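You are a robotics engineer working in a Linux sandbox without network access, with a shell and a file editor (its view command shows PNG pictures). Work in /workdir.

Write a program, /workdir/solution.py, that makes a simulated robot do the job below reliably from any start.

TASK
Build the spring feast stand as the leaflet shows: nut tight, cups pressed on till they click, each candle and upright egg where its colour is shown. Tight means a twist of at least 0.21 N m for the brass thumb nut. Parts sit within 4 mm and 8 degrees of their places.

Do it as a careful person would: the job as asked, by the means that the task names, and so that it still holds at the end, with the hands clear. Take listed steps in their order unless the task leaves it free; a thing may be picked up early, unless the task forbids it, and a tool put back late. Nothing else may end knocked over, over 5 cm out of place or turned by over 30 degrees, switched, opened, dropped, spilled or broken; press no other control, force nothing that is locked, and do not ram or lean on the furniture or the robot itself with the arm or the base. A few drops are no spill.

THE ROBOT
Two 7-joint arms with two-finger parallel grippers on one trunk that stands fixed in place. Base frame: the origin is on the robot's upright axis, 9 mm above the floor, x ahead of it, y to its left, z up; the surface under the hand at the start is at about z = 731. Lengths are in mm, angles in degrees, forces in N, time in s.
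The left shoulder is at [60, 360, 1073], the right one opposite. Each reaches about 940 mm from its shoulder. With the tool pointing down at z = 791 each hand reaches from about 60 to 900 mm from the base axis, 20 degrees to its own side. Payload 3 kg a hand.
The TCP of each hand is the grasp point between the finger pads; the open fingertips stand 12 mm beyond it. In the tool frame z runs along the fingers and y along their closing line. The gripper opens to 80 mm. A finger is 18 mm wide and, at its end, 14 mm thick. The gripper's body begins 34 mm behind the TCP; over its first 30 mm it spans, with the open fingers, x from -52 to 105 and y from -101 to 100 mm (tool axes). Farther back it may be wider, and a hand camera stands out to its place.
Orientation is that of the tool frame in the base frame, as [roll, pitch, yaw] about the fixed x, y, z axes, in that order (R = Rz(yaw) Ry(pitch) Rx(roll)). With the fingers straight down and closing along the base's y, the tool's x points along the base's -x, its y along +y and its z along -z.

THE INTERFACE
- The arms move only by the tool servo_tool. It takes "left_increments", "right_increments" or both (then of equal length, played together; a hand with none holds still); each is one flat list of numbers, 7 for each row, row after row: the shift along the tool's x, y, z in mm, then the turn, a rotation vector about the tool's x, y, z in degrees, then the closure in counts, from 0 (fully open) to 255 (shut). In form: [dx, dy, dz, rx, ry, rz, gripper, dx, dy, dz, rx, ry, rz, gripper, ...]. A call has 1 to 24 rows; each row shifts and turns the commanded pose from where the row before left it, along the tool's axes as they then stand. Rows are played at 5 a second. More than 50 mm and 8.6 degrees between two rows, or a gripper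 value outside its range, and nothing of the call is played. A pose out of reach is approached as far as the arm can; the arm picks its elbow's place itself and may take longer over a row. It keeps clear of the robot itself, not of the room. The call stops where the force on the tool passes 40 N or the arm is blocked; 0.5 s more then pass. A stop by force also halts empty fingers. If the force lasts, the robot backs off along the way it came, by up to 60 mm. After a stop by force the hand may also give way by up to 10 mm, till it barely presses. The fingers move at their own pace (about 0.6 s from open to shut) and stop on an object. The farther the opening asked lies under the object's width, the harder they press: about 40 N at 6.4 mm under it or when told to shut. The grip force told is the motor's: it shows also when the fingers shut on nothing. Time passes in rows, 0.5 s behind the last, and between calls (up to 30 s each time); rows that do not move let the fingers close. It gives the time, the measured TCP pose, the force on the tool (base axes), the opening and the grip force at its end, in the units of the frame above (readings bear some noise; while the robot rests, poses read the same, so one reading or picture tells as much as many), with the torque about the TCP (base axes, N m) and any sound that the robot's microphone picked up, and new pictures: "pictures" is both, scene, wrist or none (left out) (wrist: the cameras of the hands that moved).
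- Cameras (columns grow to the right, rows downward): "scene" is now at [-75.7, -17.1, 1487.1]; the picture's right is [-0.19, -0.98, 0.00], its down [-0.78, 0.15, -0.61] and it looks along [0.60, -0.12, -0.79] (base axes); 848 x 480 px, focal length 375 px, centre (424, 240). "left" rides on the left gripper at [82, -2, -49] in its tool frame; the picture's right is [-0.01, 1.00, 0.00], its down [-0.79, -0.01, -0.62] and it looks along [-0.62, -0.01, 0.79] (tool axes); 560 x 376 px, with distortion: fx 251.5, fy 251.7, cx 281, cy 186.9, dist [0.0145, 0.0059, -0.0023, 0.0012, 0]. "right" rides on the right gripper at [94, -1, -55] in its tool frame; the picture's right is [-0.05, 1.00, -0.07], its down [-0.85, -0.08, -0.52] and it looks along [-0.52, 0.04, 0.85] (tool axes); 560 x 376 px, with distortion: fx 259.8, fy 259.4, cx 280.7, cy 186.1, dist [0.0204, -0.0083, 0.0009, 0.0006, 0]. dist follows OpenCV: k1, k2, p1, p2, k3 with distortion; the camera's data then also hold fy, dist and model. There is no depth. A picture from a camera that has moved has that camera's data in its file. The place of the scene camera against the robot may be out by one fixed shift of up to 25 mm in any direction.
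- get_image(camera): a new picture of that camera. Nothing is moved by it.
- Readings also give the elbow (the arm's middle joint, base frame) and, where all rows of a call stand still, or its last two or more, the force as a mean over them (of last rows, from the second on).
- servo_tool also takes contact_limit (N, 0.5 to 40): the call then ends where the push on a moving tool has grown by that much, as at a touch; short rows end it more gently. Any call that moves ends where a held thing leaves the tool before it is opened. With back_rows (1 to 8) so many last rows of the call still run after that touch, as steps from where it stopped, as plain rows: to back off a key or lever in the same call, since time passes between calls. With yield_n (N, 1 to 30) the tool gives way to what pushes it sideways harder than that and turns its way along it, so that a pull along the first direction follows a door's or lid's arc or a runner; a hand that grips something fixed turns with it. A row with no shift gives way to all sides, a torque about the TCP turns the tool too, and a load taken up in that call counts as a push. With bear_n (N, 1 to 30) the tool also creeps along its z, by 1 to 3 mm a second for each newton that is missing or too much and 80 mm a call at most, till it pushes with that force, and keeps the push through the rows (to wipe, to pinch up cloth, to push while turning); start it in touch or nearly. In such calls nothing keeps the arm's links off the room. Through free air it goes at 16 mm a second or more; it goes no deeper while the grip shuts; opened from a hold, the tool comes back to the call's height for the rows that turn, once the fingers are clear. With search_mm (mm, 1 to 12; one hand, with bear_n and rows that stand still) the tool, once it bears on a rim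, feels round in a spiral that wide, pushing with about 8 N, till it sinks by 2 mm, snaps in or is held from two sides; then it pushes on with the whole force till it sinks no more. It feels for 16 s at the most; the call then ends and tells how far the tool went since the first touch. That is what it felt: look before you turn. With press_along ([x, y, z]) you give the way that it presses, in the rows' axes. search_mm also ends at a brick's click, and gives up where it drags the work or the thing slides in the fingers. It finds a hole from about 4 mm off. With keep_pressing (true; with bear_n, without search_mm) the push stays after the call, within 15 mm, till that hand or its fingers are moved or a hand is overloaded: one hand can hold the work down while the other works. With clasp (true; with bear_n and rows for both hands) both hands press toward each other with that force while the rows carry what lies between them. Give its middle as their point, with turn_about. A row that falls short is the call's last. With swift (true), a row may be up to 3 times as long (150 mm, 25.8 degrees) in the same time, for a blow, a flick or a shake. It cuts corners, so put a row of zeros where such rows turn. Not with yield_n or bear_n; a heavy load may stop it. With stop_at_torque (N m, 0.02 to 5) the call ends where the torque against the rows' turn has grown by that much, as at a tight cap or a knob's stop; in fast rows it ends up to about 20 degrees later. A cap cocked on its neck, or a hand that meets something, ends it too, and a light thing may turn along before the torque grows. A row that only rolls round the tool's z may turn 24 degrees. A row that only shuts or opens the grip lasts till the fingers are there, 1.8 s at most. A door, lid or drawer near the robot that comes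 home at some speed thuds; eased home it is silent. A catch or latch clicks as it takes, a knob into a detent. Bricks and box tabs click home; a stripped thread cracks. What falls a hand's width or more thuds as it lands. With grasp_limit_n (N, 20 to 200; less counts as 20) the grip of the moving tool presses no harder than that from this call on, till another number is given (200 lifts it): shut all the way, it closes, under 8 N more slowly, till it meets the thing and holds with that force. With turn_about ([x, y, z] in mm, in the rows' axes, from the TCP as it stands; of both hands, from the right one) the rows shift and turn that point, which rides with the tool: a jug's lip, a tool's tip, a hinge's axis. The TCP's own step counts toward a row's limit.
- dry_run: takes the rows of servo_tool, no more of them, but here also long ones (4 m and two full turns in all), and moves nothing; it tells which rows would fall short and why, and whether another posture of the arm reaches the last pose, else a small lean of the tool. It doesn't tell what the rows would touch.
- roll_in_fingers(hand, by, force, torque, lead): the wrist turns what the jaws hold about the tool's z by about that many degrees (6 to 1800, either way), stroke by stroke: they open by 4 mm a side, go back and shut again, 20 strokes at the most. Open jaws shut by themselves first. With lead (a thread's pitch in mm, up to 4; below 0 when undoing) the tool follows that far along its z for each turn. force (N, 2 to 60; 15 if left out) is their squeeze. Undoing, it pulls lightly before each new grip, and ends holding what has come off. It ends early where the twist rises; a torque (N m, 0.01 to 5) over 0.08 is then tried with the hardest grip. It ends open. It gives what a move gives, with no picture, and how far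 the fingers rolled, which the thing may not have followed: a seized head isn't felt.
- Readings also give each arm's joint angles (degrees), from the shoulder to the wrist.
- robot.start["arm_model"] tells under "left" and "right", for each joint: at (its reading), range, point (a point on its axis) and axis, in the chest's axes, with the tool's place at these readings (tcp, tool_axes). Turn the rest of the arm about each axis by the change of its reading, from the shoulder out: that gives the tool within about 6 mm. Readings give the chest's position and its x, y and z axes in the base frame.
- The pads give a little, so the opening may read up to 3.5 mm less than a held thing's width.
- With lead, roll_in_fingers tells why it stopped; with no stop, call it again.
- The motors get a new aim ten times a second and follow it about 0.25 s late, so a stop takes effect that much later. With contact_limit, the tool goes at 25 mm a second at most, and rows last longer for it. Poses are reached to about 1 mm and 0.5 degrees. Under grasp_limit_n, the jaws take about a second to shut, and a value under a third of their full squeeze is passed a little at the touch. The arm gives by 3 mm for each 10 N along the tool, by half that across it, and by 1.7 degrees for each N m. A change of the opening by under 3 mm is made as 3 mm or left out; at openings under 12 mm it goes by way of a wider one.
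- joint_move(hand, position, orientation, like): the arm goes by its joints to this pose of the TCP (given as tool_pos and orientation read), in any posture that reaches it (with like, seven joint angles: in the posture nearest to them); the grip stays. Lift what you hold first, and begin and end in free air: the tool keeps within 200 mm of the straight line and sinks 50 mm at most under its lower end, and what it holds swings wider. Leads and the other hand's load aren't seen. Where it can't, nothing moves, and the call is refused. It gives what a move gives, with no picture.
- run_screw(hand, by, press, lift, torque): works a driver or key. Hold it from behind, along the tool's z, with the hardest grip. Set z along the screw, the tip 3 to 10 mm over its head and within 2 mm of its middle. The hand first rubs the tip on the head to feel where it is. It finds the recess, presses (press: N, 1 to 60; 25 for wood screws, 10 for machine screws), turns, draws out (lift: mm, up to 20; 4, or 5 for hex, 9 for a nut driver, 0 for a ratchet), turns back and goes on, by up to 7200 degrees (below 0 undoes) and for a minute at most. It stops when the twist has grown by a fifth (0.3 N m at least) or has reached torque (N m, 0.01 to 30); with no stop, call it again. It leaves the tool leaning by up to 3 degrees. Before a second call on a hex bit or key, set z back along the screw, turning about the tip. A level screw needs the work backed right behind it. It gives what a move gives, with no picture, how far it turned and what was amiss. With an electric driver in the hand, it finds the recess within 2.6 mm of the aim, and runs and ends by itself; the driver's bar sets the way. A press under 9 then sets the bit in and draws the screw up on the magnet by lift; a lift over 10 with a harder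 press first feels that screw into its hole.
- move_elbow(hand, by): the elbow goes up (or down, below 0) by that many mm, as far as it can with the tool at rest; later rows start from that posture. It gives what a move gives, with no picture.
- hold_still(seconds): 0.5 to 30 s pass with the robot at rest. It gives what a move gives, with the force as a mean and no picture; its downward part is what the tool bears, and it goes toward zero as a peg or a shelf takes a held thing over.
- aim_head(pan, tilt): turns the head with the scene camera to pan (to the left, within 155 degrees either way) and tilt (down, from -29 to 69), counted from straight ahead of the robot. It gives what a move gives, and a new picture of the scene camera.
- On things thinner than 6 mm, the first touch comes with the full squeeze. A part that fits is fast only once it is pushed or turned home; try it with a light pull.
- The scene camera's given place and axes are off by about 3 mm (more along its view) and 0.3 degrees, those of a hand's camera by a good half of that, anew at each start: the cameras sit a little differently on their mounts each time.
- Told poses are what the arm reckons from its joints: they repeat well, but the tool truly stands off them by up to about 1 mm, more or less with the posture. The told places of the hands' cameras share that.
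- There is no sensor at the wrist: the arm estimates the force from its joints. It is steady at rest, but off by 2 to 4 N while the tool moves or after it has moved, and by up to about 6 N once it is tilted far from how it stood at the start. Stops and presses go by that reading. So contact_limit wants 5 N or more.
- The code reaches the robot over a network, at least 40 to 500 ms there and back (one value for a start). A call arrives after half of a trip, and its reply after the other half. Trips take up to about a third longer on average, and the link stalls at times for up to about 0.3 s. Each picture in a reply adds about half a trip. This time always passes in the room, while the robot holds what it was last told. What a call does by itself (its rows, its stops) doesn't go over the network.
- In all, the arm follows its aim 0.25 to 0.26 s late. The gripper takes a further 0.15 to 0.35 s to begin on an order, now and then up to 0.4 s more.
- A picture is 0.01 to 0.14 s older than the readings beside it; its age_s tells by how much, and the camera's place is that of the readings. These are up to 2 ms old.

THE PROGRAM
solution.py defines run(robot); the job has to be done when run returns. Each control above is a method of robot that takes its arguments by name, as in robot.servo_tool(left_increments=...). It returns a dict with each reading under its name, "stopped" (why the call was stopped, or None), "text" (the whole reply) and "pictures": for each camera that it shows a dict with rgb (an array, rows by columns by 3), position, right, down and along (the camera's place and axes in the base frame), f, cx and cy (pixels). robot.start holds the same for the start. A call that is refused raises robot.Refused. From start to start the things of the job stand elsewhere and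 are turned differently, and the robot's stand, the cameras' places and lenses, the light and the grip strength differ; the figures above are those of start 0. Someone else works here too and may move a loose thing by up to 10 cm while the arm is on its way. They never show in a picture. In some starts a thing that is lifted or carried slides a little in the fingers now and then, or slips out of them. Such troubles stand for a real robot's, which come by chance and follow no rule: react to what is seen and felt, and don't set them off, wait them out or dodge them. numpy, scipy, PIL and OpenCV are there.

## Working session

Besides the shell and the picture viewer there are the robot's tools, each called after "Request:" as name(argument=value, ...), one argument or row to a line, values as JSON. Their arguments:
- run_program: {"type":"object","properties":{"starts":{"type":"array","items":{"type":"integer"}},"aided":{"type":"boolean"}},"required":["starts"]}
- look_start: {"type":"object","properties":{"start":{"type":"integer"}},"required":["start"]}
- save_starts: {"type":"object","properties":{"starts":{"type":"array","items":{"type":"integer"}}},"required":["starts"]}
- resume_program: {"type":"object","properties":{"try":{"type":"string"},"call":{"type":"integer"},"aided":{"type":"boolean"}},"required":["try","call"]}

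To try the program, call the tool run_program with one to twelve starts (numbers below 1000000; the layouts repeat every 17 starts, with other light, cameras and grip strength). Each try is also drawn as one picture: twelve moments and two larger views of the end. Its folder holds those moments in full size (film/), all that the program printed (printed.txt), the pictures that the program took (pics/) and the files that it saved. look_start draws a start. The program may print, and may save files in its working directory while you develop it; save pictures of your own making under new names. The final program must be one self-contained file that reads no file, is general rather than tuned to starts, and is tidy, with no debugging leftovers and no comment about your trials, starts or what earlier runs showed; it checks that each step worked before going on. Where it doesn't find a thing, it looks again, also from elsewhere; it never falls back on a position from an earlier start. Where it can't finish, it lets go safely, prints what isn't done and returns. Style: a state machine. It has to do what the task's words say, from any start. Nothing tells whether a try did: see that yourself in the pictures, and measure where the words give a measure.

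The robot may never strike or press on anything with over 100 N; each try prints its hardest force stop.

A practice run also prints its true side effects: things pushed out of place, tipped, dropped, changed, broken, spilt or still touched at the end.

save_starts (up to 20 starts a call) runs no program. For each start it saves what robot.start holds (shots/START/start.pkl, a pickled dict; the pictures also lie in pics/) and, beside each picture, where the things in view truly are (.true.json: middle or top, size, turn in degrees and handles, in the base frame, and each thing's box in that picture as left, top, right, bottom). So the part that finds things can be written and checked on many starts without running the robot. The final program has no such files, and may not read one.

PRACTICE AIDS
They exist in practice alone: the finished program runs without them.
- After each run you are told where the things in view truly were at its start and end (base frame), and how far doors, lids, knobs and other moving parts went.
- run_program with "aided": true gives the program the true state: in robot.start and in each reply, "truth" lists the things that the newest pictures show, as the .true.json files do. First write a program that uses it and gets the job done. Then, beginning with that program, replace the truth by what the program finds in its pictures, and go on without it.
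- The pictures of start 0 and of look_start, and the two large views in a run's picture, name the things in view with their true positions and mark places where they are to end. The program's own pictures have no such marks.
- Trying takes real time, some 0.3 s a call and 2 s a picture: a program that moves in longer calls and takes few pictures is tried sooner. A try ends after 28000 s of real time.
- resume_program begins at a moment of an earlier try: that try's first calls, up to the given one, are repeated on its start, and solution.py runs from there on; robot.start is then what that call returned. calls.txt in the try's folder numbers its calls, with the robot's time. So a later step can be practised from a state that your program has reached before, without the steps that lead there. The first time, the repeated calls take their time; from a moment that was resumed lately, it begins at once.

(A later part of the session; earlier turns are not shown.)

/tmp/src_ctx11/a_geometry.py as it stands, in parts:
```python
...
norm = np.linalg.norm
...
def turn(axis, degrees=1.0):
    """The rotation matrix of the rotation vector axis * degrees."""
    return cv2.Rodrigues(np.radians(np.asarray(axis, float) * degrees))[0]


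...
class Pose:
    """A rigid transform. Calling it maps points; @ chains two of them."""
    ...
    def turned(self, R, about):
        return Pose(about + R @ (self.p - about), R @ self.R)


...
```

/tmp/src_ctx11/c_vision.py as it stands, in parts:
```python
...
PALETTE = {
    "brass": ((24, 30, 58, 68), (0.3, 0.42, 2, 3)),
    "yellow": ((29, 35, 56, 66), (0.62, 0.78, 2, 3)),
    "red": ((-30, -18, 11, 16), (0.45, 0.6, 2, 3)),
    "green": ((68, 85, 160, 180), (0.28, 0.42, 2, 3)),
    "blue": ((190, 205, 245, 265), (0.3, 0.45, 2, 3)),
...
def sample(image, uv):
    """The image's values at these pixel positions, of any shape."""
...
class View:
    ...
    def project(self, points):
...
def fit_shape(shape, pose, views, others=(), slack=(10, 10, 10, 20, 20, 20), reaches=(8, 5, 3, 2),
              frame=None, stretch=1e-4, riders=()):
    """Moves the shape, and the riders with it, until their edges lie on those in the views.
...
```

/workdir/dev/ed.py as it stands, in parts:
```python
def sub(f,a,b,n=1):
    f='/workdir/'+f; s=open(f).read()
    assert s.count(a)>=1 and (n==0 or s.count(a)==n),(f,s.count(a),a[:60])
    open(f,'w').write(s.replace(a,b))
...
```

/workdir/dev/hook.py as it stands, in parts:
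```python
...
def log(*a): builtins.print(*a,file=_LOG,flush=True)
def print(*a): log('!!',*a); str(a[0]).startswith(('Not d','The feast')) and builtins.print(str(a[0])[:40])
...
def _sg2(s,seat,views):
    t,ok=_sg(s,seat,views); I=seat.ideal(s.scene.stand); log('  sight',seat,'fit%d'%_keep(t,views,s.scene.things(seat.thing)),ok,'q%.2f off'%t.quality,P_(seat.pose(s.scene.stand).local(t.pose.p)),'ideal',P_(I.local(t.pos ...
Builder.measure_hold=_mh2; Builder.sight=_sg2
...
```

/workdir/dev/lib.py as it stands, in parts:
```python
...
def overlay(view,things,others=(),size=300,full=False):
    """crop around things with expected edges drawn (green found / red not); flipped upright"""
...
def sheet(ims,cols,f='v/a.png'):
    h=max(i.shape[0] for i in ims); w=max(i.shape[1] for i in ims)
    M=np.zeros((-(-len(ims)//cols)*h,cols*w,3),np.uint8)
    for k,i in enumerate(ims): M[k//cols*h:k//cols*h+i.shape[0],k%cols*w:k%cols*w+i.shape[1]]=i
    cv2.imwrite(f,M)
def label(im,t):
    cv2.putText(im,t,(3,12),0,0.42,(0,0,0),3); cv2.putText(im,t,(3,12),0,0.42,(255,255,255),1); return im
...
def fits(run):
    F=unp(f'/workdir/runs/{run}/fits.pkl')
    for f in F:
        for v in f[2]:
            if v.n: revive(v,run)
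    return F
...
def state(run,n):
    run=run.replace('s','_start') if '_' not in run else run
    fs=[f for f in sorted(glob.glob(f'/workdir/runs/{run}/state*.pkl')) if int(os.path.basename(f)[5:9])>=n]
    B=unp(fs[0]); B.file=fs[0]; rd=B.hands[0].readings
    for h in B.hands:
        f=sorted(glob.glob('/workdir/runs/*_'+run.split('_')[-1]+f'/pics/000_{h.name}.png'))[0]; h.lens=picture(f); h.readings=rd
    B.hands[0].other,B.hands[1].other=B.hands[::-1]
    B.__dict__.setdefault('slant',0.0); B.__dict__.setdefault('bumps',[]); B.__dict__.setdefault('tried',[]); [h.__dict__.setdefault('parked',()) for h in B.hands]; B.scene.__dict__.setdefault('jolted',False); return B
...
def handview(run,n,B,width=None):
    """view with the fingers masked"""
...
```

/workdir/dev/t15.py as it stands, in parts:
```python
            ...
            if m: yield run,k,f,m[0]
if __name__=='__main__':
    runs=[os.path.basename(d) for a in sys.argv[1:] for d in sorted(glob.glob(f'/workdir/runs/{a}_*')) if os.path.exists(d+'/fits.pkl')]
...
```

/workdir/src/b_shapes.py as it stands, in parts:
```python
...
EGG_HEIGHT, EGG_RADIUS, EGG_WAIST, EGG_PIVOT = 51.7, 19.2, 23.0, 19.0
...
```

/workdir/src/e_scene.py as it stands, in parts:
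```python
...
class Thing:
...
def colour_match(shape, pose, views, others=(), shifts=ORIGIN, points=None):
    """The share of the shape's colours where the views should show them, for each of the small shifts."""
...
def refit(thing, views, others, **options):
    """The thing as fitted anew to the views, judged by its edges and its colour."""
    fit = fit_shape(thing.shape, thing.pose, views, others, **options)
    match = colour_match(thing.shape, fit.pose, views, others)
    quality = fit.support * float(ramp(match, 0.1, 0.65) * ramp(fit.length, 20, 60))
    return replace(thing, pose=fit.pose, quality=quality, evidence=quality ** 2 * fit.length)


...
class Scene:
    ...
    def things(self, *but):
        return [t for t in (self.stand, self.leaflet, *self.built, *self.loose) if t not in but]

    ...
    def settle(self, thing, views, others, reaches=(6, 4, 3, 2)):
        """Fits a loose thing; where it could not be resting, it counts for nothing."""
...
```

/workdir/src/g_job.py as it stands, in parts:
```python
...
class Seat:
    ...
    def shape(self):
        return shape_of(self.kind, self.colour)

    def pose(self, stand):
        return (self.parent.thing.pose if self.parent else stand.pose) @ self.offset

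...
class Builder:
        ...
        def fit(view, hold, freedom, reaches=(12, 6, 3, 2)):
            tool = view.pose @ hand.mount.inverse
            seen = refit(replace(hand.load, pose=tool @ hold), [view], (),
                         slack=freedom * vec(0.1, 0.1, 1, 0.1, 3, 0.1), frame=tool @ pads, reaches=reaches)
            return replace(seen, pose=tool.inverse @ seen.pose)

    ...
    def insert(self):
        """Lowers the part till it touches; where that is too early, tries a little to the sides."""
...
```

```bash
cd /workdir && cat src/c_vision.py
```

```text
# ---------------------------------------------------------------- vision

# Soft limits of each colour: hue and saturation, each as (out, in, in, out).
PALETTE = {
    "brass": ((24, 30, 58, 68), (0.3, 0.42, 2, 3)),
    "yellow": ((29, 35, 56, 66), (0.62, 0.78, 2, 3)),
    "red": ((-30, -18, 11, 16), (0.45, 0.6, 2, 3)),
    "green": ((68, 85, 160, 180), (0.28, 0.42, 2, 3)),
    "blue": ((190, 205, 245, 265), (0.3, 0.45, 2, 3)),
    "copper": ((5, 11, 27, 32), (0.4, 0.52, 2, 3)),
    "walnut": ((-15, -2, 26, 33), (0.1, 0.2, 0.5, 0.62)),
    "wood": ((18, 26, 50, 60), (0.12, 0.22, 0.5, 0.62)),
    "white": ((-99, -98, 398, 399), (-2, -1, 0.18, 0.33)),
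}
COPPER_HUE = 21.0
TINTS = {"brass": (170, 120, 45), "yellow": (170, 130, 15), "red": (150, 30, 25), "green": (35, 120, 45),
         "blue": (30, 60, 150), "copper": (170, 80, 50)}
GAMMA, SHADE = 1.6, 0.7


def sample(image, uv):
    """The image's values at these pixel positions, of any shape."""
    shape = uv.shape[:-1]
    uv = np.nan_to_num(uv.reshape(-1, 2)).clip(-9, 9999).astype(np.float32)
    count = len(uv)
    grid = np.pad(uv, ((0, 256 - count % 256), (0, 0))).reshape(-1, 256, 2)
    values = cv2.remap(image, grid, None, cv2.INTER_LINEAR, borderMode=cv2.BORDER_REPLICATE)
    return values.reshape((-1,) + image.shape[2:])[:count].reshape(shape + image.shape[2:])


def camera_pose(picture):
    u, _, vt = np.linalg.svd(np.column_stack([picture["right"], picture["down"], picture["along"]]))
    return Pose(picture["position"], u @ vt)


@dataclass
class Tone:
    """A camera's colour correction: channel gains, and the hue in which it shows the tray."""
    gain: tuple = (1.0, 1.0, 1.0)
    copper_hue: float = COPPER_HUE
    leeway: tuple = ()  # colours, each with the share of its soft limits by which its range of hues is widened


class View:
    """A picture with its camera. in_front holds the (shape, pose) of the fingers and of their load."""

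    def __init__(self, picture, pose, tone=Tone(), in_front=()):
        self.raw, self.pose, self.tone, self.in_front = np.asarray(picture["rgb"]), pose, tone, list(in_front)
        self.focal = vec(picture["f"], picture.get("fy", picture["f"]))
        self.middle = vec(picture["cx"], picture["cy"]) - 0.5
        self.distortion = np.asarray(picture.get("dist", np.zeros(5)), float)
        self.size = vec(*self.raw.shape[1::-1])
        self.maps = {}

    @cached_property
    def rgb(self):
        return cv2.GaussianBlur(self.raw * np.float32(self.tone.gain), (0, 0), 0.7)

    @cached_property
    def hsv(self):
        hue, saturation, value = cv2.split(cv2.cvtColor(self.rgb, cv2.COLOR_RGB2HSV))
        hue = np.interp(hue, (0, self.tone.copper_hue, 45, 300, 300.1, 360), (0, COPPER_HUE, 45, 300, -60, 0))
        return np.float32(hue), saturation, value

    @cached_property
    def darkness(self):
        value = self.hsv[2] + 10
        return 1 - value / cv2.morphologyEx(value, cv2.MORPH_CLOSE, np.ones((11, 11)))

    @cached_property
    def covered(self):
        return self.silhouette(self.in_front)

    def likeness(self, colour):
        """For each pixel, from 0 to 1, how well it matches the colour."""
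        if colour not in self.maps:
            hue, saturation, value = self.hsv
            match = ramp(value, 10, 22)
            if colour == "walnut":  # its colour gets deeper in the shade
                match, saturation = match * ramp(value, 145, 120), saturation * (1 - 0.25 * ramp(value, 70, 50))
            if colour == "brass":  # it has the hue of the boards, and has to stand out from them
                behind = cv2.morphologyEx(cv2.blur(saturation, (3, 3))[::3, ::3], cv2.MORPH_OPEN,
                                          cv2.getStructuringElement(cv2.MORPH_ELLIPSE, (11, 11)))
                behind = cv2.resize(cv2.dilate(behind, np.ones((5, 5))), saturation.shape[::-1])
                saturation = saturation - 0.5 * np.minimum(behind, 0.42)
            leeways = dict(self.tone.leeway).get(colour, 0), 0
            for channel, (a, b, c, d), leeway in zip((hue, saturation), PALETTE[colour], leeways):
                match = match * ramp(channel + leeway * (b - a), a, b) * ramp(channel - leeway * (d - c), d, c)
            self.maps[colour] = np.float32(match)
        return self.maps[colour]

    def project(self, points):
        q = self.pose.local(points)
        depth = np.maximum(q[..., 2], 1.0)
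        x, y = q[..., 0] / depth, q[..., 1] / depth
        k1, k2, p1, p2, k3 = self.distortion
        r2 = np.minimum(x * x + y * y, 3.0)
        radial = 1 + r2 * (k1 + r2 * (k2 + r2 * k3))
        skew = 2 * (p1 * y.clip(-2, 2) + p2 * x.clip(-2, 2))
        return np.stack([x * (radial + skew) + p2 * r2, y * (radial + skew) + p1 * r2], -1) * self.focal + self.middle

    def rays(self, uv):
        uv = np.asarray(uv, float)
        plain = cv2.undistortPoints(((uv - self.middle) / self.focal).reshape(-1, 1, 2), np.eye(3), self.distortion)
        rays = unit(np.column_stack([plain[:, 0], np.ones(len(plain))])) @ self.pose.R.T
        return rays.reshape(uv.shape[:-1] + (3,))

    def on_level(self, uv, z):
        rays = self.rays(uv)
        return self.pose.p + rays * ((z - self.pose.p[2]) / np.minimum(rays[..., 2], -0.01))[..., None]

    def inside(self, uv, border=4):
        return np.all((uv > border) & (uv < self.size - 1 - border), axis=-1)

    def zoom(self, point):
        """Pixels to a millimetre at this point."""
        return self.focal[0] / max(norm(point - self.pose.p), 1.0)

    def sees(self, points, others=(), margin=1.0):
        """Which points are in the picture with none of the other things before them."""
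        seen = self.inside(self.project(points))
        way = points - self.pose.p
        for _, depth in self.entries(unit(way), [*others, *self.in_front], margin):
            seen &= depth > norm(way, axis=1) - 2 * margin
        return seen

    def entries(self, rays, things, margin):
        """Each solid of these things near the rays, with where the rays enter it."""
        for shape, pose in things:
            eye, local = pose.local(self.pose.p), rays @ pose.R
            way = shape.centre - eye
            if len(rays) and way @ way - max((local @ way).max(), 0) ** 2 < (shape.radius + margin) ** 2:
                for solid in shape.bulk:
                    yield solid, solid.entry(eye, local, margin)

    def silhouette(self, things, colours=None):
        """A mask of these things, or of their parts that have one of these colours."""
        mask = np.zeros(self.raw.shape[:2], np.uint8)
        for shape, pose in things:
            for solid in shape.bulk:
                if colours is None or solid.colour in colours:
                    points = pose(solid.vertices)
                    points = points[self.pose.local(points)[:, 2] > 10]
                    if len(points) > 2:
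                        corners = (self.project(points).clip(-4000, 4000) * 8).astype(np.int32)
                        cv2.fillConvexPoly(mask, cv2.convexHull(corners), 1, shift=3)
        return mask

    def blobs(self, colour, skip):
        """Patches of the colour outside the mask, each as an array of its pixels."""
        mask = np.uint8((self.likeness(colour) > 0.5) & (cv2.dilate(skip, np.ones((7, 7))) == 0))
        _, labels, stats, _ = cv2.connectedComponentsWithStats(mask)
        return [np.argwhere(labels[y:y + h, x:x + w] == i)[:, ::-1] + (x, y)
                for i, (x, y, w, h, area) in enumerate(stats) if i and area >= 25]


def measure_tone(views):
    """The correction that turns the table, which fills most of these views, a middle grey."""
    spots = np.mgrid[300:800:6.0, -450:450:6.0, 735:736].reshape(3, -1).T
    rgb = np.vstack([sample(view.rgb, view.project(spots[view.sees(spots)])) for view in views]) + 1
    grey = np.ones(3, np.float32)
    for spread in (0.35, 0.15, 0.08):
        plain = np.ptp(rgb / grey, axis=1) < spread * np.max(rgb / grey, axis=1)
        grey = np.median(rgb[plain], axis=0) if plain.any() else grey
    hue, saturation, _ = cv2.cvtColor(rgb[None] / grey, cv2.COLOR_RGB2HSV)[0].T
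    return Tone(150 / grey, np.median([COPPER_HUE, *hue[(saturation > 0.55) & (hue > 8) & (hue < 34)]]))


def consensus(views, colour, points, others=()):
    """How well each point matches the colour, or a dark spot, as a mean over the views that see it."""
    seen = np.array([view.sees(points, others) for view in views])
    match = np.array([sample(view.darkness if colour == "dark" else view.likeness(colour), view.project(points))
                      for view in views])
    return (seen * match).sum(0) / np.maximum(seen.sum(0), 1)


def along_loop(view, loop, spacing):
    """Evenly spread picture points on a closed line: segment index, point and right-hand normal."""
    uv = view.project(loop)
    steps = np.roll(uv, -1, 0) - uv
    lengths = np.minimum(norm(steps, axis=1), 2000) + 1e-9
    ends = np.cumsum(lengths)
    at = np.arange(spacing / 2, ends[-1], spacing)
    index = np.searchsorted(ends, at)
    share = 1 - (ends[index] - at) / lengths[index]
    points = loop[index] + share[:, None] * (np.roll(loop, -1, 0) - loop)[index]
    return index, points, unit(steps[index])[:, ::-1] * (-1, 1)


def edge_spacing(view, shape, pose):
    return np.clip(view.zoom(pose(shape.centre)) * shape.radius / 25, 1.5, 4.0)


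def expected_edges(view, shape, pose, others):
    """The visible edge points of a posed shape, their outward picture normals and inner colours."""
    spacing, found = edge_spacing(view, shape, pose), []
    for number, solid in enumerate(shape.outline):
        vertices = pose(solid.vertices)
        hull = cv2.convexHull(view.project(vertices).astype(np.float32), clockwise=True, returnPoints=False)
        found.append((*along_loop(view, vertices[hull[:, 0]], spacing)[1:], solid.colour, number))
    for mark in shape.marks:
        index, points, normals = along_loop(view, pose(mark.points), spacing)
        front = np.sum(mark.facing[index] @ pose.R.T * unit(view.pose.p - points), axis=1) > 0.25
        found.append((points[front], normals[front], mark.colour, -1))
    points, normals = (np.vstack([f[k] for f in found]) for k in (0, 1))
    colours, owner = (np.repeat([f[k] for f in found], [len(f[0]) for f in found]) for k in (2, 3))
    uv = view.project(points)
    keep = view.inside(uv)
    points, normals, colours, owner, uv = (a[keep] for a in (points, normals, colours, owner, uv))
    if not len(points):
        return points, normals, colours
    on_outline = owner >= 0
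    rays, distance = view.rays(uv + 1.5 * normals * on_outline[:, None]), norm(points - view.pose.p, axis=1)
    keep = np.ones(len(points), bool)
    for number, solid in enumerate(shape.outline):
        depth = solid.entry(pose.local(view.pose.p), rays @ pose.R)
        keep &= ~(on_outline & (owner != number) & np.isfinite(depth) & (colours == solid.colour))
    for things, margin in (([(shape, pose)], -0.3), ([*others, *view.in_front], 1.2)):
        for solid, depth in view.entries(rays, things, margin):
            keep &= (depth > distance - 1.5) & ~(on_outline & np.isfinite(depth) & (colours == solid.colour))
    return points[keep], normals[keep], colours[keep]


def find_edges(view, uv, normals, colours, reach):
    """Along each normal: how far off the likeliest real edge lies (pixels), and how clear it is."""
    offsets = np.arange(-math.ceil(reach) - 2, math.ceil(reach) + 2.1, 0.5)
    lines = uv[:, None] + offsets[:, None] * normals[:, None]
    profile = sample(view.rgb, lines)
    profile = (profile / (profile.mean((1, 2))[:, None, None] + 15)) ** GAMMA / GAMMA
    change = profile[:, 5:-3] - profile[:, 3:-5]
    fitting = np.zeros(change.shape[:2])
    for colour in set(colours):
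        rows = colours == colour
        if colour in ("dark", "light"):
            fitting[rows] = 0.7 * (change[rows].sum(2) * (1 if colour == "dark" else -1) > 0)
        else:
            like = sample(view.likeness(colour), lines[rows])
            inner, outer = like[:, 1:-7], like[:, 8:]
            fitting[rows] = (0.15 + 0.85 * inner) * (1 - (0.3 if colour == "white" else 0.85) * outer)
        if colour in TINTS:  # mere shading of the thing's own colour counts for less
            tint = unit(vec(*TINTS[colour]) ** GAMMA)
            change[rows] -= SHADE * (change[rows] @ tint)[..., None] * tint
    strength = norm(change, axis=2)
    peak = (strength[:, 1:-1] >= strength[:, :-2]) & (strength[:, 1:-1] > strength[:, 2:])
    clarity = (fitting * strength / (strength + 0.05) * ramp(strength, 0.015, 0.04))[:, 1:-1] * peak
    offsets = offsets[5:-5]
    best = np.argmax(clarity * np.exp(-(offsets / reach) ** 2), axis=1)
    rows = np.arange(len(uv))
    before, at, after = (strength[rows, best + k] for k in range(3))
    fraction = np.clip((after - before) / np.maximum(4 * at - 2 * before - 2 * after, 1e-9), -0.5, 0.5)
    return offsets[best] + fraction / 2, np.minimum(clarity[rows, best] * 2.5, 1)


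@dataclass
class Fit:
    pose: Pose
    support: float  # the share of the expected edges that was found in place
    length: float  # of the expected edges, in pixels
    scale: float = 1.0


def fit_shape(shape, pose, views, others=(), slack=(10, 10, 10, 20, 20, 20), reaches=(8, 5, 3, 2),
              frame=None, stretch=1e-4, riders=()):
    """Moves the shape, and the riders with it, until their edges lie on those in the views.

    slack is the expected error of the given pose along and about the axes of frame
    (by default the base's axes at the shape's middle), stretch that of its size.
    """
    frame = frame or Pose(pose(shape.centre))
    prior = np.diag(1 / vec(*slack[:3], *np.radians(slack[3:]), stretch, 0.1) ** 2)
    total, pivot, nominal = np.zeros(8), frame.p, shape
    riders = [(rider, pose.inverse @ place) for rider, place in riders]
    for reach in reaches:
        rows, length = [], 0.0
        bodies = [(shape, pose), *((rider, pose @ offset) for rider, offset in riders)]
        for view, body in itertools.product(views, bodies):
            points, normals, colours = expected_edges(view, *body, [*others, *(b for b in bodies if b is not body)])
            if len(points):
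                length += len(points) * edge_spacing(view, *body)
                uv = view.project(points)
                slope = np.column_stack([np.sum((view.project(points + 0.1 * axis) - uv) * normals, 1) / 0.1
                                         for axis in frame.R.T])
                lever = (points - pivot) @ frame.R
                rows.append(np.column_stack([slope, np.cross(lever, slope), np.sum(lever * slope, 1), np.ones(len(uv)),
                                             *find_edges(view, uv, normals, colours, reach)]))
        if not rows:
            return Fit(pose, 0.0, 0)
        rows = np.vstack(rows)
        jacobian, offset, clarity = rows[:, :8], rows[:, 8], rows[:, 9]
        step = np.zeros(8)
        for width in (reach, reach / 2, reach / 3, reach / 4):
            weight = clarity / (1 + ((offset - jacobian @ step) / width) ** 2) ** 2
            step = np.linalg.solve(jacobian.T * weight @ jacobian + prior, jacobian.T * weight @ offset - prior @ total)
        total[:7] += step[:7]
        pose = pose.turned(turn(frame.R @ np.degrees(step[3:6])), pivot)
        pose = pose.shifted(frame.R @ step[:3] + step[6] * (pose.p - pivot))
        pivot = pivot + frame.R @ step[:3]
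        if stretch > 1e-3:
            shape = nominal.scaled(1 + total[6])
    in_place = ramp(np.abs(offset - jacobian @ step), 1.4, 0.7) * ramp(clarity, 0.1, 0.5)
    return Fit(pose, float(in_place.mean()), length, 1 + total[6])
```

```bash
cd /workdir; grep -n "def read_colours" -B1 -A28 src/e_scene.py; sed -n 70,100p dev/lib.py; grep -n "def egg" -A22 src/b_shapes.py; grep -n "def candle" -A14 src/b_shapes.py; grep -n "^EGG\|^CANDLE\|^RING" src/*.py; python3 dev/pv.py 560 2 041s102:23 041s102:45
```

```text
120-
121:def read_colours(view, leaflet, places):
122-    """The colours that the picture from above shows at four places of the stand, or None if unclear."""
123-    disc = Shape([lathe([(PLAN_RADIUS, -0.1), (PLAN_RADIUS, 0)], "copper", 48)])
124-    fit = fit_shape(disc, leaflet.pose, [view], (), (4, 4, 4, 1, 1, 0.01), frame=leaflet.pose)
125-    tints, likeness = unit(vec(*(TINTS[colour] for colour in COLOURS))), []
126-    for place in places:
127-        dot = fit.pose(circle(1.2, 0, 8, turn(Z, 90) @ flat(place) * PLAN_RADIUS / TRAY_RADIUS))
128-        likeness.append(tints @ unit(sample(view.rgb, view.project(dot)).mean(0)))
129-    ranked = sorted((np.trace(vec(*likeness)[:, order]), order) for order in itertools.permutations(range(4)))
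130-    clear = fit.support > 0.6 and ranked[-1][0] > max(3.6, ranked[-2][0] + 0.04)
131-    return [COLOURS[k] for k in ranked[-1][1]] if clear else None
132-
133-
134-def find_fittings(views, table, others):
135-    """Points on the wooden boards and on their holders, which show by their dark holes."""
136-    grid = np.mgrid[-230:330:3.0, -660:660:3.0, BOARD_THICKNESS:BOARD_THICKNESS + 1]
137-    spots = table(grid.reshape(3, -1).T)
138-    wood = np.uint8(consensus(views, "wood", spots, others) > 0.5).reshape(grid.shape[1:3])
139-    wood = cv2.morphologyEx(wood, cv2.MORPH_OPEN, np.ones((7, 7)))
140-    for outline in cv2.findContours(wood, cv2.RETR_EXTERNAL, cv2.CHAIN_APPROX_SIMPLE)[0]:
141-        cv2.fillConvexPoly(wood, cv2.convexHull(outline), 1)
142-    on_board = cv2.dilate(wood, np.ones((3, 3))).ravel() > 0
143-    dark = np.zeros(wood.shape, np.float32)
144-    dark.ravel()[on_board] = consensus(views, "dark", spots[on_board] + 16 * Z, others)
145-    parts = cKDTree(np.vstack([pose(shape.cloud)[:, :2] for shape, pose in others]))
146-    dark.ravel()[parts.query(spots[:, :2], distance_upper_bound=10)[0] < 10] = 0
147-    holes = (dark > 0.25) & (dark == cv2.dilate(dark, np.ones((15, 15))))
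148-    holder = lathe([(14, 0), (14, 19)], "wood", 12).surface(5.0)
149-    return np.vstack([thin(spots[on_board], 5.0), *(hole + holder for hole in spots[holes.ravel()])])
    im=np.full((size,size,3),255,np.uint8); k=size/2/half
    P=np.vstack([scene.fittings]+[p(s.cloud) for s,p in scene.things()]); P=P[np.argsort(P[:,2])]
    col=cv2.applyColorMap(np.uint8(np.clip((P[:,2]-scene.z)*2,0,255))[:,None],cv2.COLORMAP_JET)[:,0]
    for Q,C in [(P,col)]+[(e,np.zeros((len(e),3),int)) for e in extra]:
        for p,q in zip(Q,C): cv2.circle(im,(int(size/2-(p[1]-c[1])*k),int(size/2-(p[0]-c[0])*k)),1,[int(x) for x in q],-1)
    return im
def handview(run,n,B,width=None):
    """view with the fingers masked"""
    import re
    run=run.replace('s','_start') if '_' not in run else run
    f=picfile(run,n); p=picture(f); h=[h for h in B.hands if h.name in f][0]
    if width is None:
        width=[float(w) for k,w in re.findall(r'#(\d+) %s \w+ .* w ([-\d.]+)'%h.name[0],open(f'/workdir/runs/{run}/log.txt').read()) if int(k)<n][-1]
    tool=camera_pose(p)@h.told_mount.inverse; v=View(p,tool@h.mount,h.tone,[(fingers_shape(round(width)),tool)]); v.n=n; return v
169:def egg_shape(colour):
170-    profile = [(4.8, 0.2), (9.2, 2.8), (13.05, 6.4), (16, 11), (17.85, 16.4), (18.5, 22.2), (18.05, 28.4),
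171-               (16.8, 34.3), (14.75, 39.7), (12.05, 44.3), (8.85, 47.9), (5.3, 50.5), (1.7, EGG_HEIGHT)]
172-    return Shape([lathe(profile, colour, 24)], band((19.6, 24.2), (19.2, 28.2), "light"))
173-
174-
175-def hub_shape():
176-    holes = [rectangle(-6.4, 6.4, -6.4, 6.4, 0)]
177-    holes += [rectangle(SOCKET_CIRCLE - 4.2, SOCKET_CIRCLE + 4.2, -2.9, 2.9, 0) @ R.T for R in QUARTERS]
178-    marks = [patch(hole + HUB_HEIGHT * Z, "dark") for hole in holes] + [patch(hole, "dark", -Z) for hole in holes]
179-    return Shape([block(-HUB_HALF, HUB_HALF, -HUB_HALF, HUB_HALF, 0, HUB_HEIGHT, "walnut")], marks)
180-
181-
182-def arm_shape():
183-    """The origin is where the tenon leaves the hub; x runs out to the peg."""
184-    upper = [(-4.05, ARM_TOP), (15.8, ARM_TOP), (35.2, -3.55), (54.9, -3.55), (69.3, 5.1), (80.3, 5.1)]
185-    lower = [(-4.05, 0), (15.6, 0), (35.2, -12.5), (55, -12.5), (69.8, -3.5), (80.3, -3.5)]
186-    bar = [prism(upper[i:i + 2] + lower[i:i + 2], ARM_THICKNESS, "brass") for i in range(5)]
187-    tenon = [(side * x, z) for x, z in ((4.05, 0), (4.05, 2.5 - TENON_LENGTH), (2.75, -TENON_LENGTH))
188-             for side in (-1, 1)]
189-    at = ARM_REACH * X
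190-    head = [lathe([(4, 3.7), (8.7, 9.1), (8.7, DISC_TOP)], "brass", 24, at),
191-            lathe([(3.1, DISC_TOP), (3.1, PEG_TOP - 2), (1.8, PEG_TOP)], "brass", 12, at)]
221:def candle_shape(colour):
222-    return Shape([lathe([(4.7, 0), (5.9, 1.5), (5.9, 21.9)], colour, 24),
223-                  lathe([(5.9, 21.9), (CANDLE_RADIUS, 25.9), (CANDLE_RADIUS, 76.5), (1.5, CANDLE_HEIGHT)], colour, 24)])
224-
225-
226-BUILDERS = {"stand": stand_shape, "post": post_shape, "egg": egg_shape, "hub": hub_shape, "arm": arm_shape,
227-            "dish": dish_shape, "nut": nut_shape, "cup": cup_shape, "pot": pot_shape, "candle": candle_shape}
228-
229-
230-@lru_cache(maxsize=None)
231-def shape_of(kind, colour=None, scale=1.0):
232-    return (BUILDERS[kind](colour) if colour else BUILDERS[kind]()).scaled(scale)
233-
234-
235-@lru_cache(maxsize=None)
src/b_shapes.py:133:RING_CIRCLE, RING_TOP, EGG_SEAT = 84.7, 16.4, 5.3
src/b_shapes.py:142:CANDLE_HEIGHT, CANDLE_RADIUS = 84.0, 9.8
src/b_shapes.py:143:EGG_HEIGHT, EGG_RADIUS, EGG_WAIST, EGG_PIVOT = 51.7, 19.2, 23.0, 19.0
src/b_shapes.py:145:RING_PLACES = [turn(Z, 45 + 90 * k) @ (RING_CIRCLE * X) for k in range(4)]
```

View /workdir/v/a.png

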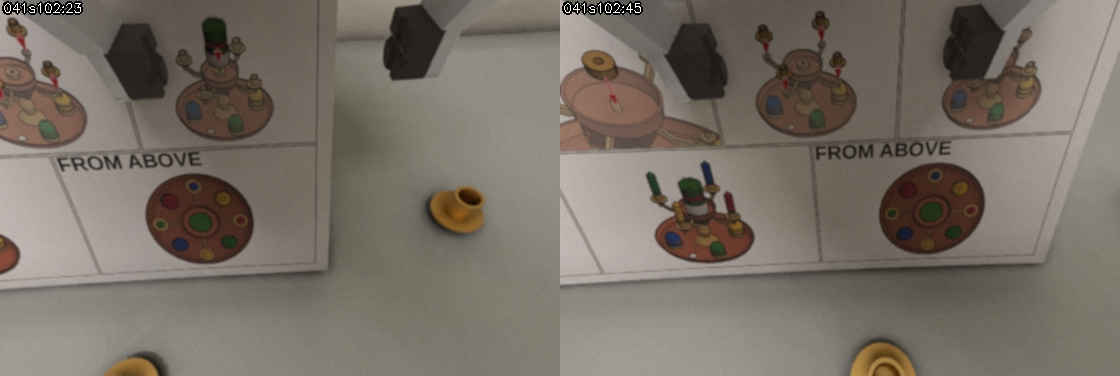

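```bash
cd /workdir && for r in runs/0{28,30,32,35,38,40,41}_*; do grep -m1 "fit0 r34" $r/log.txt 2>/dev/null | sed 's/.*sup //; s/ len.*//' ; done | sort | tr '\n' ' '; echo; for r in runs/0{35,38,40,41}_*; do grep "^  = yellow candle" $r/log.txt | tail -1 | sed 's/.* q //; s/ .*//' ; done | sort | tr '\n' ' '; echo; for r in runs/0{35,38,40,41}_*; do grep "^  = yellow egg" $r/log.txt | head -1 | sed 's/.* q //; s/ .*//' ; done | sort | tr '\n' ' '; echo; grep -n "yellow candle\|pic$" runs/041_start115/log.txt | tail -48 | cut -c1-120 | tr '\n' ';' ; sed -n 222,352p src/e_scene.py
```

```text
0.57 0.63 0.64 0.65 0.67 0.67 0.77 0.80 0.80 0.82 0.83 0.87 0.87 0.88 0.89 0.89 0.91 0.91 0.91 0.91 0.91 0.92 0.92 0.92 0.92 0.92 0.94 0.95 0.95 0.95 0.96 0.96 0.96 0.96 0.97 0.97 0.98 0.98 0.98 0.98 0.98 0.98 0.98 0.98 0.99 0.99 0.99 0.99 0.99 0.99 0.99 0.99 0.99 0.99 1.00 1.00 1.00 1.00 1.00 1.00 1.00 1.00 1.00 1.00 
0.45 0.48 0.48 0.48 0.63 0.65 0.66 0.68 0.68 0.69 0.71 0.71 0.73 0.73 0.74 0.74 0.77 0.78 0.79 0.80 0.81 0.81 0.82 0.82 0.83 0.83 0.84 0.85 0.85 0.86 0.87 0.87 0.87 0.87 0.88 0.90 0.91 
0.56 0.59 0.60 0.60 0.61 0.61 0.63 0.64 0.66 0.66 0.66 0.66 0.66 0.67 0.68 0.69 0.69 0.69 0.69 0.69 0.70 0.70 0.70 0.71 0.73 0.73 0.74 0.75 0.75 0.76 0.77 0.77 0.78 0.78 0.79 0.79 0.81 0.83 
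1037:   #710 pic;1039:   #712 pic;1040:PLAN yellow candle #712 t2146;1041:  = yellow candle (594.1 -314.7 794.9) tilt 0.0 q 0.48  | ALIGN cost 8 lean 0 spin 116;1042:PICK yellow candle #712 t2146;1045:   #715 pic;1049:   #718 pic;1051:ALIGN yellow candle #719 t2163;1054:   #722 pic;1056:   #724 pic;1057:   #725 pic;1058:  hold yellow candle ref 718 q 0.34 0.47 prior ;1061:INSERT yellow candle #725 t2180;1065:RELEASE yellow candle #728 t2192;1068:VERIFY yellow candle #730 t2199;1069:   #731 pic;1071:  sight yellow candle fit93 True q0.31 off (0.0 0.0 0.0) ideal (1.6 1.5 -3.8) tilt 2.8 ;1073:   #733 pic;1075:   #735 pic;1077:  sight yellow candle fit95 True q0.54 off (-0.6 -0.5 0.4) ideal (1.2 2.2 -3.3) tilt 2.3 ;1078:CHOOSE yellow candle #735 t2206;1083:   #739 pic;1085:   #741 pic;1091:   #744 pic;1095:   #747 pic;1099:   #750 pic;1101:   #752 pic;1102:   #753 pic;1114:   #759 pic;1118:   #761 pic;1120:   #763 pic;1126:   #765 pic;1128:   #767 pic;1130:   #769 pic;1133:   #772 pic;1138:  sight yellow candle fit107 True q0.59 off (-0.3 -1.0 0.5) ideal (0.7 1.8 -3.2) tilt 2.1 ;1145:   #776 pic;1147:   #778 pic;1149:   #780 pic;1155:   #782 pic;1157:   #784 pic;1159:   #786 pic;1166:   #789 pic;1168:   #791 pic;1171:   #794 pic;1177:   #796 pic;1179:   #798 pic;1181:   #800 pic;    """The thing in all the slanted poses that it might have if it leans on something."""
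    for tilt, yaw in itertools.product((18, 40, 65), range(0, 360, 45)):
        R = turn(turn(Z, yaw)[:, 0], tilt) @ (thing.pose.R if thing.kind in ("arm", "hub") else np.eye(3))
        yield replace(thing, pose=Pose(thing.centre - R @ thing.shape.centre, R))


class Scene:
    """What is known of the table and of the things on it."""

    def __init__(self, views):
        fit = find_stand(views)
        self.scale = fit.scale
        self.stand = self.thing("stand", None, fit.pose, fit.support)
        self.table, self.bounds = find_table(views, fit.pose)
        self.leaflet = Thing("leaflet", None, leaflet_shape(), *find_leaflet(views, self.stand, self.table))
        self.loose, self.built, self.fittings = [], [], np.zeros((0, 3))
        self.jolted = False  # whether what stands free on the stand may have been upset, and has to be looked at again

    def thing(self, kind, colour, pose, quality=1.0):
        return Thing(kind, colour, shape_of(kind, colour, self.scale), pose, quality)

    @property
    def z(self):
        return self.table.p[2]

    def things(self, *but):
        return [t for t in (self.stand, self.leaflet, *self.built, *self.loose) if t not in but]

    def room(self, points, front=0.0):
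        """How far inside the table's outline the points are, with the front edge moved out by that much."""
        xy = self.table.local(points)[..., :2]
        return np.minimum(xy - self.bounds[0] + (front, 0), self.bounds[1] - xy).min(-1)

    def rescale(self, pose, factor):
        self.scale *= factor
        self.stand.pose, self.table.p[2] = pose, pose.p[2]
        for thing in (self.stand, *self.loose):
            thing.shape = shape_of(thing.kind, thing.colour, self.scale)

    def move_stand(self, pose):
        move, self.stand.pose = pose @ self.stand.pose.inverse, pose
        for thing in self.built:
            thing.pose = move @ thing.pose
        if norm(move(pose.p) - pose.p) > 8:  # what was seen there meanwhile was the stand itself
            self.jolted = True
            self.loose = [thing for thing in self.loose if norm(flat(thing.centre - pose.p)) > self.scale * TRAY_RADIUS]

    def track_stand(self, views):
        """Follows the stand, which is light and may have been shifted. Tells whether it was seen."""
        stand, eggs = self.stand, [thing for thing in self.built if thing.kind == "egg"]
        for reaches in ((8, 5, 3, 2), (40, 25, 15, 8, 5, 3, 2)):
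            fit = fit_shape(stand.shape, stand.pose, views, self.things(stand, *eggs), (5, 5, 0.01, 0.001, 0.001, 1),
                            reaches, riders=eggs)
            if fit.support > 0.4:
                self.move_stand(fit.pose)
                return True
        return False

    def floor(self, point):
        """The height of what a thing at this point would come to rest on: the mounted dish, or the table."""
        for dish in (thing for thing in self.built if thing.kind == "dish"):
            if norm(flat(point - dish.pose.p)) < DISH_RADIUS and point[2] > dish.pose.p[2]:
                return dish.pose.p[2] + DISH_FLOOR
        return self.z

    def guesses(self, colour, pixel, floor, view, views, usual):
        """Parts of the colour that may lie at the pixel, resting in the usual way or in the others."""
        for kind, tint, _ in PARTS:
            shape = shape_of(kind, tint, self.scale)
            if colour in shape.colours or (colour, tint) == ("brass", "yellow"):
                for rest, period in RESTS[kind][:1] if usual else RESTS[kind][1:]:
                    spot = view.on_level(pixel, floor + 4 + 0.6 * np.ptp(shape.vertices @ turn(rest)[2]))
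                    for pose in likely_poses(shape, rest, period, spot, views, floor + 4):
                        yield self.thing(kind, tint, pose)

    def settle(self, thing, views, others, reaches=(6, 4, 3, 2)):
        """Fits a loose thing; where it could not be resting, it counts for nothing."""
        tip = 10 if thing.kind == "arm" or thing.pose.tilt > 10 else 2
        thing = refit(thing, views, others, slack=(10, 10, 3, tip, tip, 20), reaches=reaches)
        standing = thing.kind != "arm" and thing.pose.tilt < (12 if thing.kind in ("egg", "candle") else 4)
        if standing and len(reaches) > 2:
            upright = replace(thing, pose=thing.pose.turned(turn(swing(thing.pose.R[:, 2], Z)), thing.centre))
            thing = refit(upright, views, others, slack=(3, 3, 1, 0.001, 0.001, 3), reaches=(2,))
        foot = thing.pose(thing.shape.vertices)[:, 2].min() - self.floor(thing.centre)
        printed = self.leaflet.shape.contains(self.leaflet.pose.local(thing.centre), 4)
        mounted = any(other.kind == thing.kind and norm(other.centre - thing.centre) < 15 for other in self.built)
        possible = -7 < foot < 20 and self.room(thing.centre) > 0 and not printed and not mounted
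        return thing if possible else replace(thing, quality=0.0, evidence=0.0)

    def identify(self, colour, blob, view, views):
        """The part that best explains a patch of colour in the view, or None."""
        def cover(thing):
            return cv2.dilate(view.silhouette([thing]), np.ones((3, 3)))[blob[:, 1], blob[:, 0]].mean()

        def worth(thing):
            return thing.evidence * cover(thing) * (1.3 if thing.pose.tilt < (30 if thing.kind == "arm" else 10) else 1)

        pixel, others, best = np.median(blob, axis=0), self.things(), []
        floor = self.floor(view.on_level(pixel, self.z + ROD_TOP))
        views = best_views(views, view.on_level(pixel, floor + 28), 25, others)
        for how in ("usual", "unusual", "propped") if views else ():
            if how != "propped":
                guesses = self.guesses(colour, pixel, floor, view, views, how == "usual")
            else:
                guesses = [guess for thing in best if thing.evidence > 10 for guess in propped(thing)]
            rough = [self.settle(guess, views[:2], others, (9, 4)) for guess in guesses]
            best += [self.settle(thing, views, others) for thing in sorted(rough, key=worth)[-4:]]
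            best = sorted(best, key=worth)[-1:]
            if best and best[0].quality > 0.65 and cover(best[0]) > 0.9:
                break
        return best[0] if best and cover(best[0]) > 0.3 else None

    def detect(self, views, colours=ALIKE):
        """Adds the parts that the views show besides the known ones."""
        for colour, alike in colours.items():
            masks = [view.silhouette(self.things(), alike) | view.covered for view in views]
            blobs = [(blob, view) for view, mask in zip(views, masks) for blob in view.blobs(colour, mask)]
            new = []
            for blob, view in sorted(blobs, key=lambda item: -len(item[0])):
                blob = blob[cv2.dilate(view.silhouette(new), np.ones((7, 7)))[blob[:, 1], blob[:, 0]] == 0]
                if len(blob) < 25:
                    continue
                spot = view.on_level(np.median(blob, axis=0), self.z + 28)
                if (len(blob) < 120 * view.zoom(spot) ** 2 or self.room(spot) < -10
                        or not view.sees(spot[None], [self.leaflet])[0]):
                    continue
                thing = self.identify(colour, blob, view, views)
                if thing and thing.quality > GOOD_ENOUGH:
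                    new.append(thing)
                    self.loose.append(thing)
        self.prune()
```

```bash
cd /workdir; cat > /tmp/y1.py <<'EOF'
import sys; sys.path.insert(0,'/workdir/dev')
from lib import *
import re
ims=[]
for d in sorted(glob.glob('runs/0[34][0158]_*')):
    run=d[5:]
    if not os.path.exists(d+'/log.txt') or run<'035': continue
    L=open(d+'/log.txt').read()
    m=list(re.finditer(r'PLAN yellow candle #(\d+).*\n(?:   #.*\n)*  = yellow candle .* q ([\d.]+)',L))
    if not m or float(m[0][2])>0.6: continue
    n=int(m[0][1]); B=state(run,n); t=B.thing
    ns=[int(x) for x in re.findall(r'#(\d+) pic',L) if int(x)<=n][-2:]
    vs=[handview(run,k,B) for k in ns]; o=B.scene.things(t)
    f=fit_shape(t.shape,t.pose,vs,o,(3,3,1,.001,.001,3),(2,))
    core=t.pose(t.shape.core)
    print(run,t,'sup %.2f match %.2f'%(f.support,colour_match(t.shape,t.pose,vs,o)),'tone',vs[0].tone.copper_hue,vs[0].tone.gain,[ [np.percentile(sample(c,v.project(core)),(20,50,80)).round(2) for c in v.hsv] for v in vs[:1]])
    ims+=[label(overlay(v,[t],o,260),run) for v in vs]
sheet(ims,4)
EOF
python3 /tmp/y1.py; grep -n "def colour_match" -A18 src/e_scene.py; grep -n "^GOOD_ENOUGH\|^ALIKE" -A2 src/e_scene.py
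```

```text
040_start101 yellow candle sup 0.49 match 0.65 tone 19.218266487121582 [0.78 0.82 0.97] [[array([39.49, 40.24, 41.9 ]), array([0.71, 0.76, 0.77]), array([108.97, 117.4 , 135.77])]]
041_start102 yellow candle sup 0.46 match 0.73 tone 15.204544067382812 [1.02 1.05 1.12] [[array([40.11, 40.55, 41.01]), array([0.73, 0.76, 0.78]), array([ 93.54, 103.06, 109.64])]]
041_start104 yellow candle sup 0.48 match 0.81 tone 23.847707748413086 [1.1  1.06 1.3 ] [[array([38.22, 39.3 , 41.17]), array([0.73, 0.77, 0.78]), array([123.21, 128.91, 143.84])]]
041_start115 yellow candle sup 0.47 match 0.67 tone 16.773425102233887 [1.21 1.26 1.5 ] [[array([39.63, 40.23, 40.65]), array([0.73, 0.77, 0.79]), array([118.94, 124.97, 129.14])]]
172:def colour_match(shape, pose, views, others=(), shifts=ORIGIN, points=None):
173-    """The share of the shape's colours where the views should show them, for each of the small shifts."""
174-    core, total, count = pose(shape.core[:points]), 0, 0
175-    for view in views:
176-        uv = view.project(shifts[..., None, :] + core)
177-        seen = view.sees(core, [*others, *((part, pose) for part in shape.pale_parts)]) & view.inside(uv)
178-        total += np.sum(seen * np.max([sample(view.likeness(c), uv) for c in shape.colours], axis=0), axis=-1)
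179-        count += np.sum(seen, axis=-1)
180-    return total / np.maximum(count, 10)
181-
182-
183-def best_views(views, point, radius, others, most=4):
184-    """The views that show the most of a ball."""
185-    ball = point + np.vstack([circle(radius, 0, 8), circle(radius / 2, radius / 2, 4)])
186-    worth = [view.sees(ball, others).mean() ** 2 * view.zoom(point) for view in views]
187-    return [views[k] for k in np.argsort(worth)[::-1][:most] if worth[k] > max(0.3 * max(worth), 0.05)]
188-
189-
190-def refit(thing, views, others, **options):
167:ALIKE = {"brass": ("brass", "yellow"), "red": ("red", "copper"), "copper": ("copper", "red", "brass"),
168-         "walnut": ("walnut", "copper", "red", "brass"), "green": ("green",), "blue": ("blue",)}
169:GOOD_ENOUGH = 0.35
170-
171-
```

View /workdir/v/a.png

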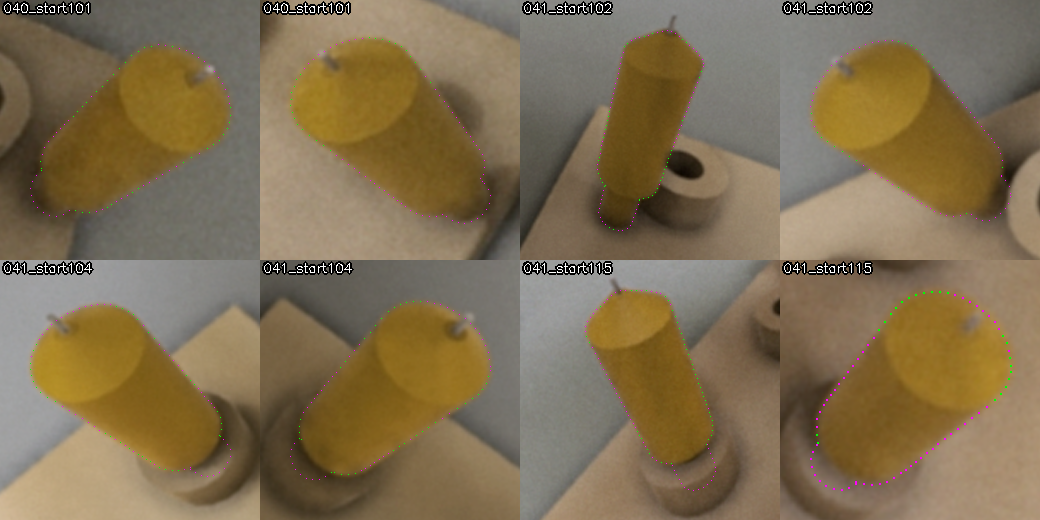

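```bash
cd /workdir; cat > /tmp/y2.py <<'EOF'
import sys; sys.path.insert(0,'/workdir/dev')
from lib import *
import re
LIM=[(0.62,0.78),(0.55,0.70),(0.5,0.65),(0.45,0.62)]
res={}
for d in sorted(glob.glob('runs/0[34][0158]_*')):
    run=d[5:]
    if not os.path.exists(d+'/log.txt') or run<'035': continue
    L=open(d+'/log.txt').read()
    for name in('yellow candle','yellow egg'):
        m=list(re.finditer(r'PLAN %s #(\d+).*\n(?:   #.*\n)*  = %s .* q ([\d.]+)'%(name,name),L))
        if not m: continue
        n=int(m[0][1]); B=state(run,n); t=B.thing
        ns=[int(x) for x in re.findall(r'#(\d+) pic',L) if int(x)<=n][-2:]
        o=B.scene.things(t); row=[]
        for lim in LIM:
            PALETTE['yellow']=(PALETTE['yellow'][0],(*lim,2,3))
            vs=[handview(run,k,B) for k in ns]
            f=B.scene.settle(t,vs,o); row+=[f.quality,norm(f.centre-t.centre)]
        res.setdefault(name,[]).append(row)
for k,v in res.items():
    v=np.array(v); print(k,len(v))
    for i,lim in enumerate(LIM): print(' ',lim,'q',np.percentile(v[:,2*i],(0,10,50,90)),'moved',np.percentile(v[:,2*i+1],(50,90,100)))
EOF
timeout 550 python3 /tmp/y2.py
```

```text
yellow candle 37
  (0.62, 0.78) q [0.44 0.57 0.78 0.87] moved [0.03 0.08 0.11]
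  (0.55, 0.7) q [0.71 0.73 0.87 0.92] moved [0.04 0.13 0.4 ]
  (0.5, 0.65) q [0.73 0.78 0.89 0.93] moved [0.05 0.13 0.62]
  (0.45, 0.62) q [0.69 0.78 0.89 0.93] moved [0.06 0.11 0.49]
yellow egg 38
  (0.62, 0.78) q [0.55 0.61 0.7  0.78] moved [0.03 0.07 0.24]
  (0.55, 0.7) q [0.53 0.67 0.74 0.79] moved [0.06 0.29 0.77]
  (0.5, 0.65) q [0.46 0.62 0.73 0.79] moved [0.16 0.62 1.25]
  (0.45, 0.62) q [0.41 0.57 0.68 0.78] moved [0.29 0.87 1.23]
```

```bash
cd /workdir && python3 - <<'EOF'
import sys; sys.path.insert(0,'/workdir/dev')
from ed import sub
sub('src/c_vision.py','(0.62, 0.78, 2, 3)','(0.55, 0.7, 2, 3)')
sub('src/e_scene.py','clear = fit.support > 0.6 and','clear = fit.support > 0.4 and')
EOF
cat > /tmp/y3.py <<'EOF'
import sys; sys.path.insert(0,'/workdir/dev')
from lib import *
def sight(f):
    shape,pose,views,others,_,k,_=f; place=k['place']; joint=EGG_PIVOT*Z
    for v in views: v.maps={}
    t=Thing(k['kind'],k['colour'],shape,pose,1)
    starts=[k['released'],place]+[place.turned(turn(turn(Z,y)[:,0],25),place(joint)) for y in range(0,360,90)]
    return max((refit(replace(t,pose=p),views,others,slack=(2,2,2,10,10,10),frame=Pose(p(joint))) for p in starts),key=lambda x:x.quality)
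if __name__=='__main__':
    F=fits('041_start111'); ims=[]
    for i in (18,112):
        f=F[i]
        for lim in((.62,.78),(.55,.7)):
            PALETTE['yellow']=(PALETTE['yellow'][0],(*lim,2,3)); t=sight(f); print(i,lim,t.quality,t.pose.tilt,t.pose.R[:,2])
        ims+=[label(overlay(v,[t],f[3],330),str(v.n)) for v in f[2]]
    sheet(ims,3)
EOF
python3 /tmp/y3.py
```

```text
18 (0.62, 0.78) 0.6991032870020192 3.796976313965147 [ 0.02 -0.06  1.  ]
18 (0.55, 0.7) 0.6927005055752146 3.4533077969174246 [ 0.02 -0.06  1.  ]
112 (0.62, 0.78) 0.6654720967564045 4.429836570794159 [-0.02 -0.07  1.  ]
112 (0.55, 0.7) 0.6571535722994883 4.713328029652123 [-0.01 -0.08  1.  ]
```

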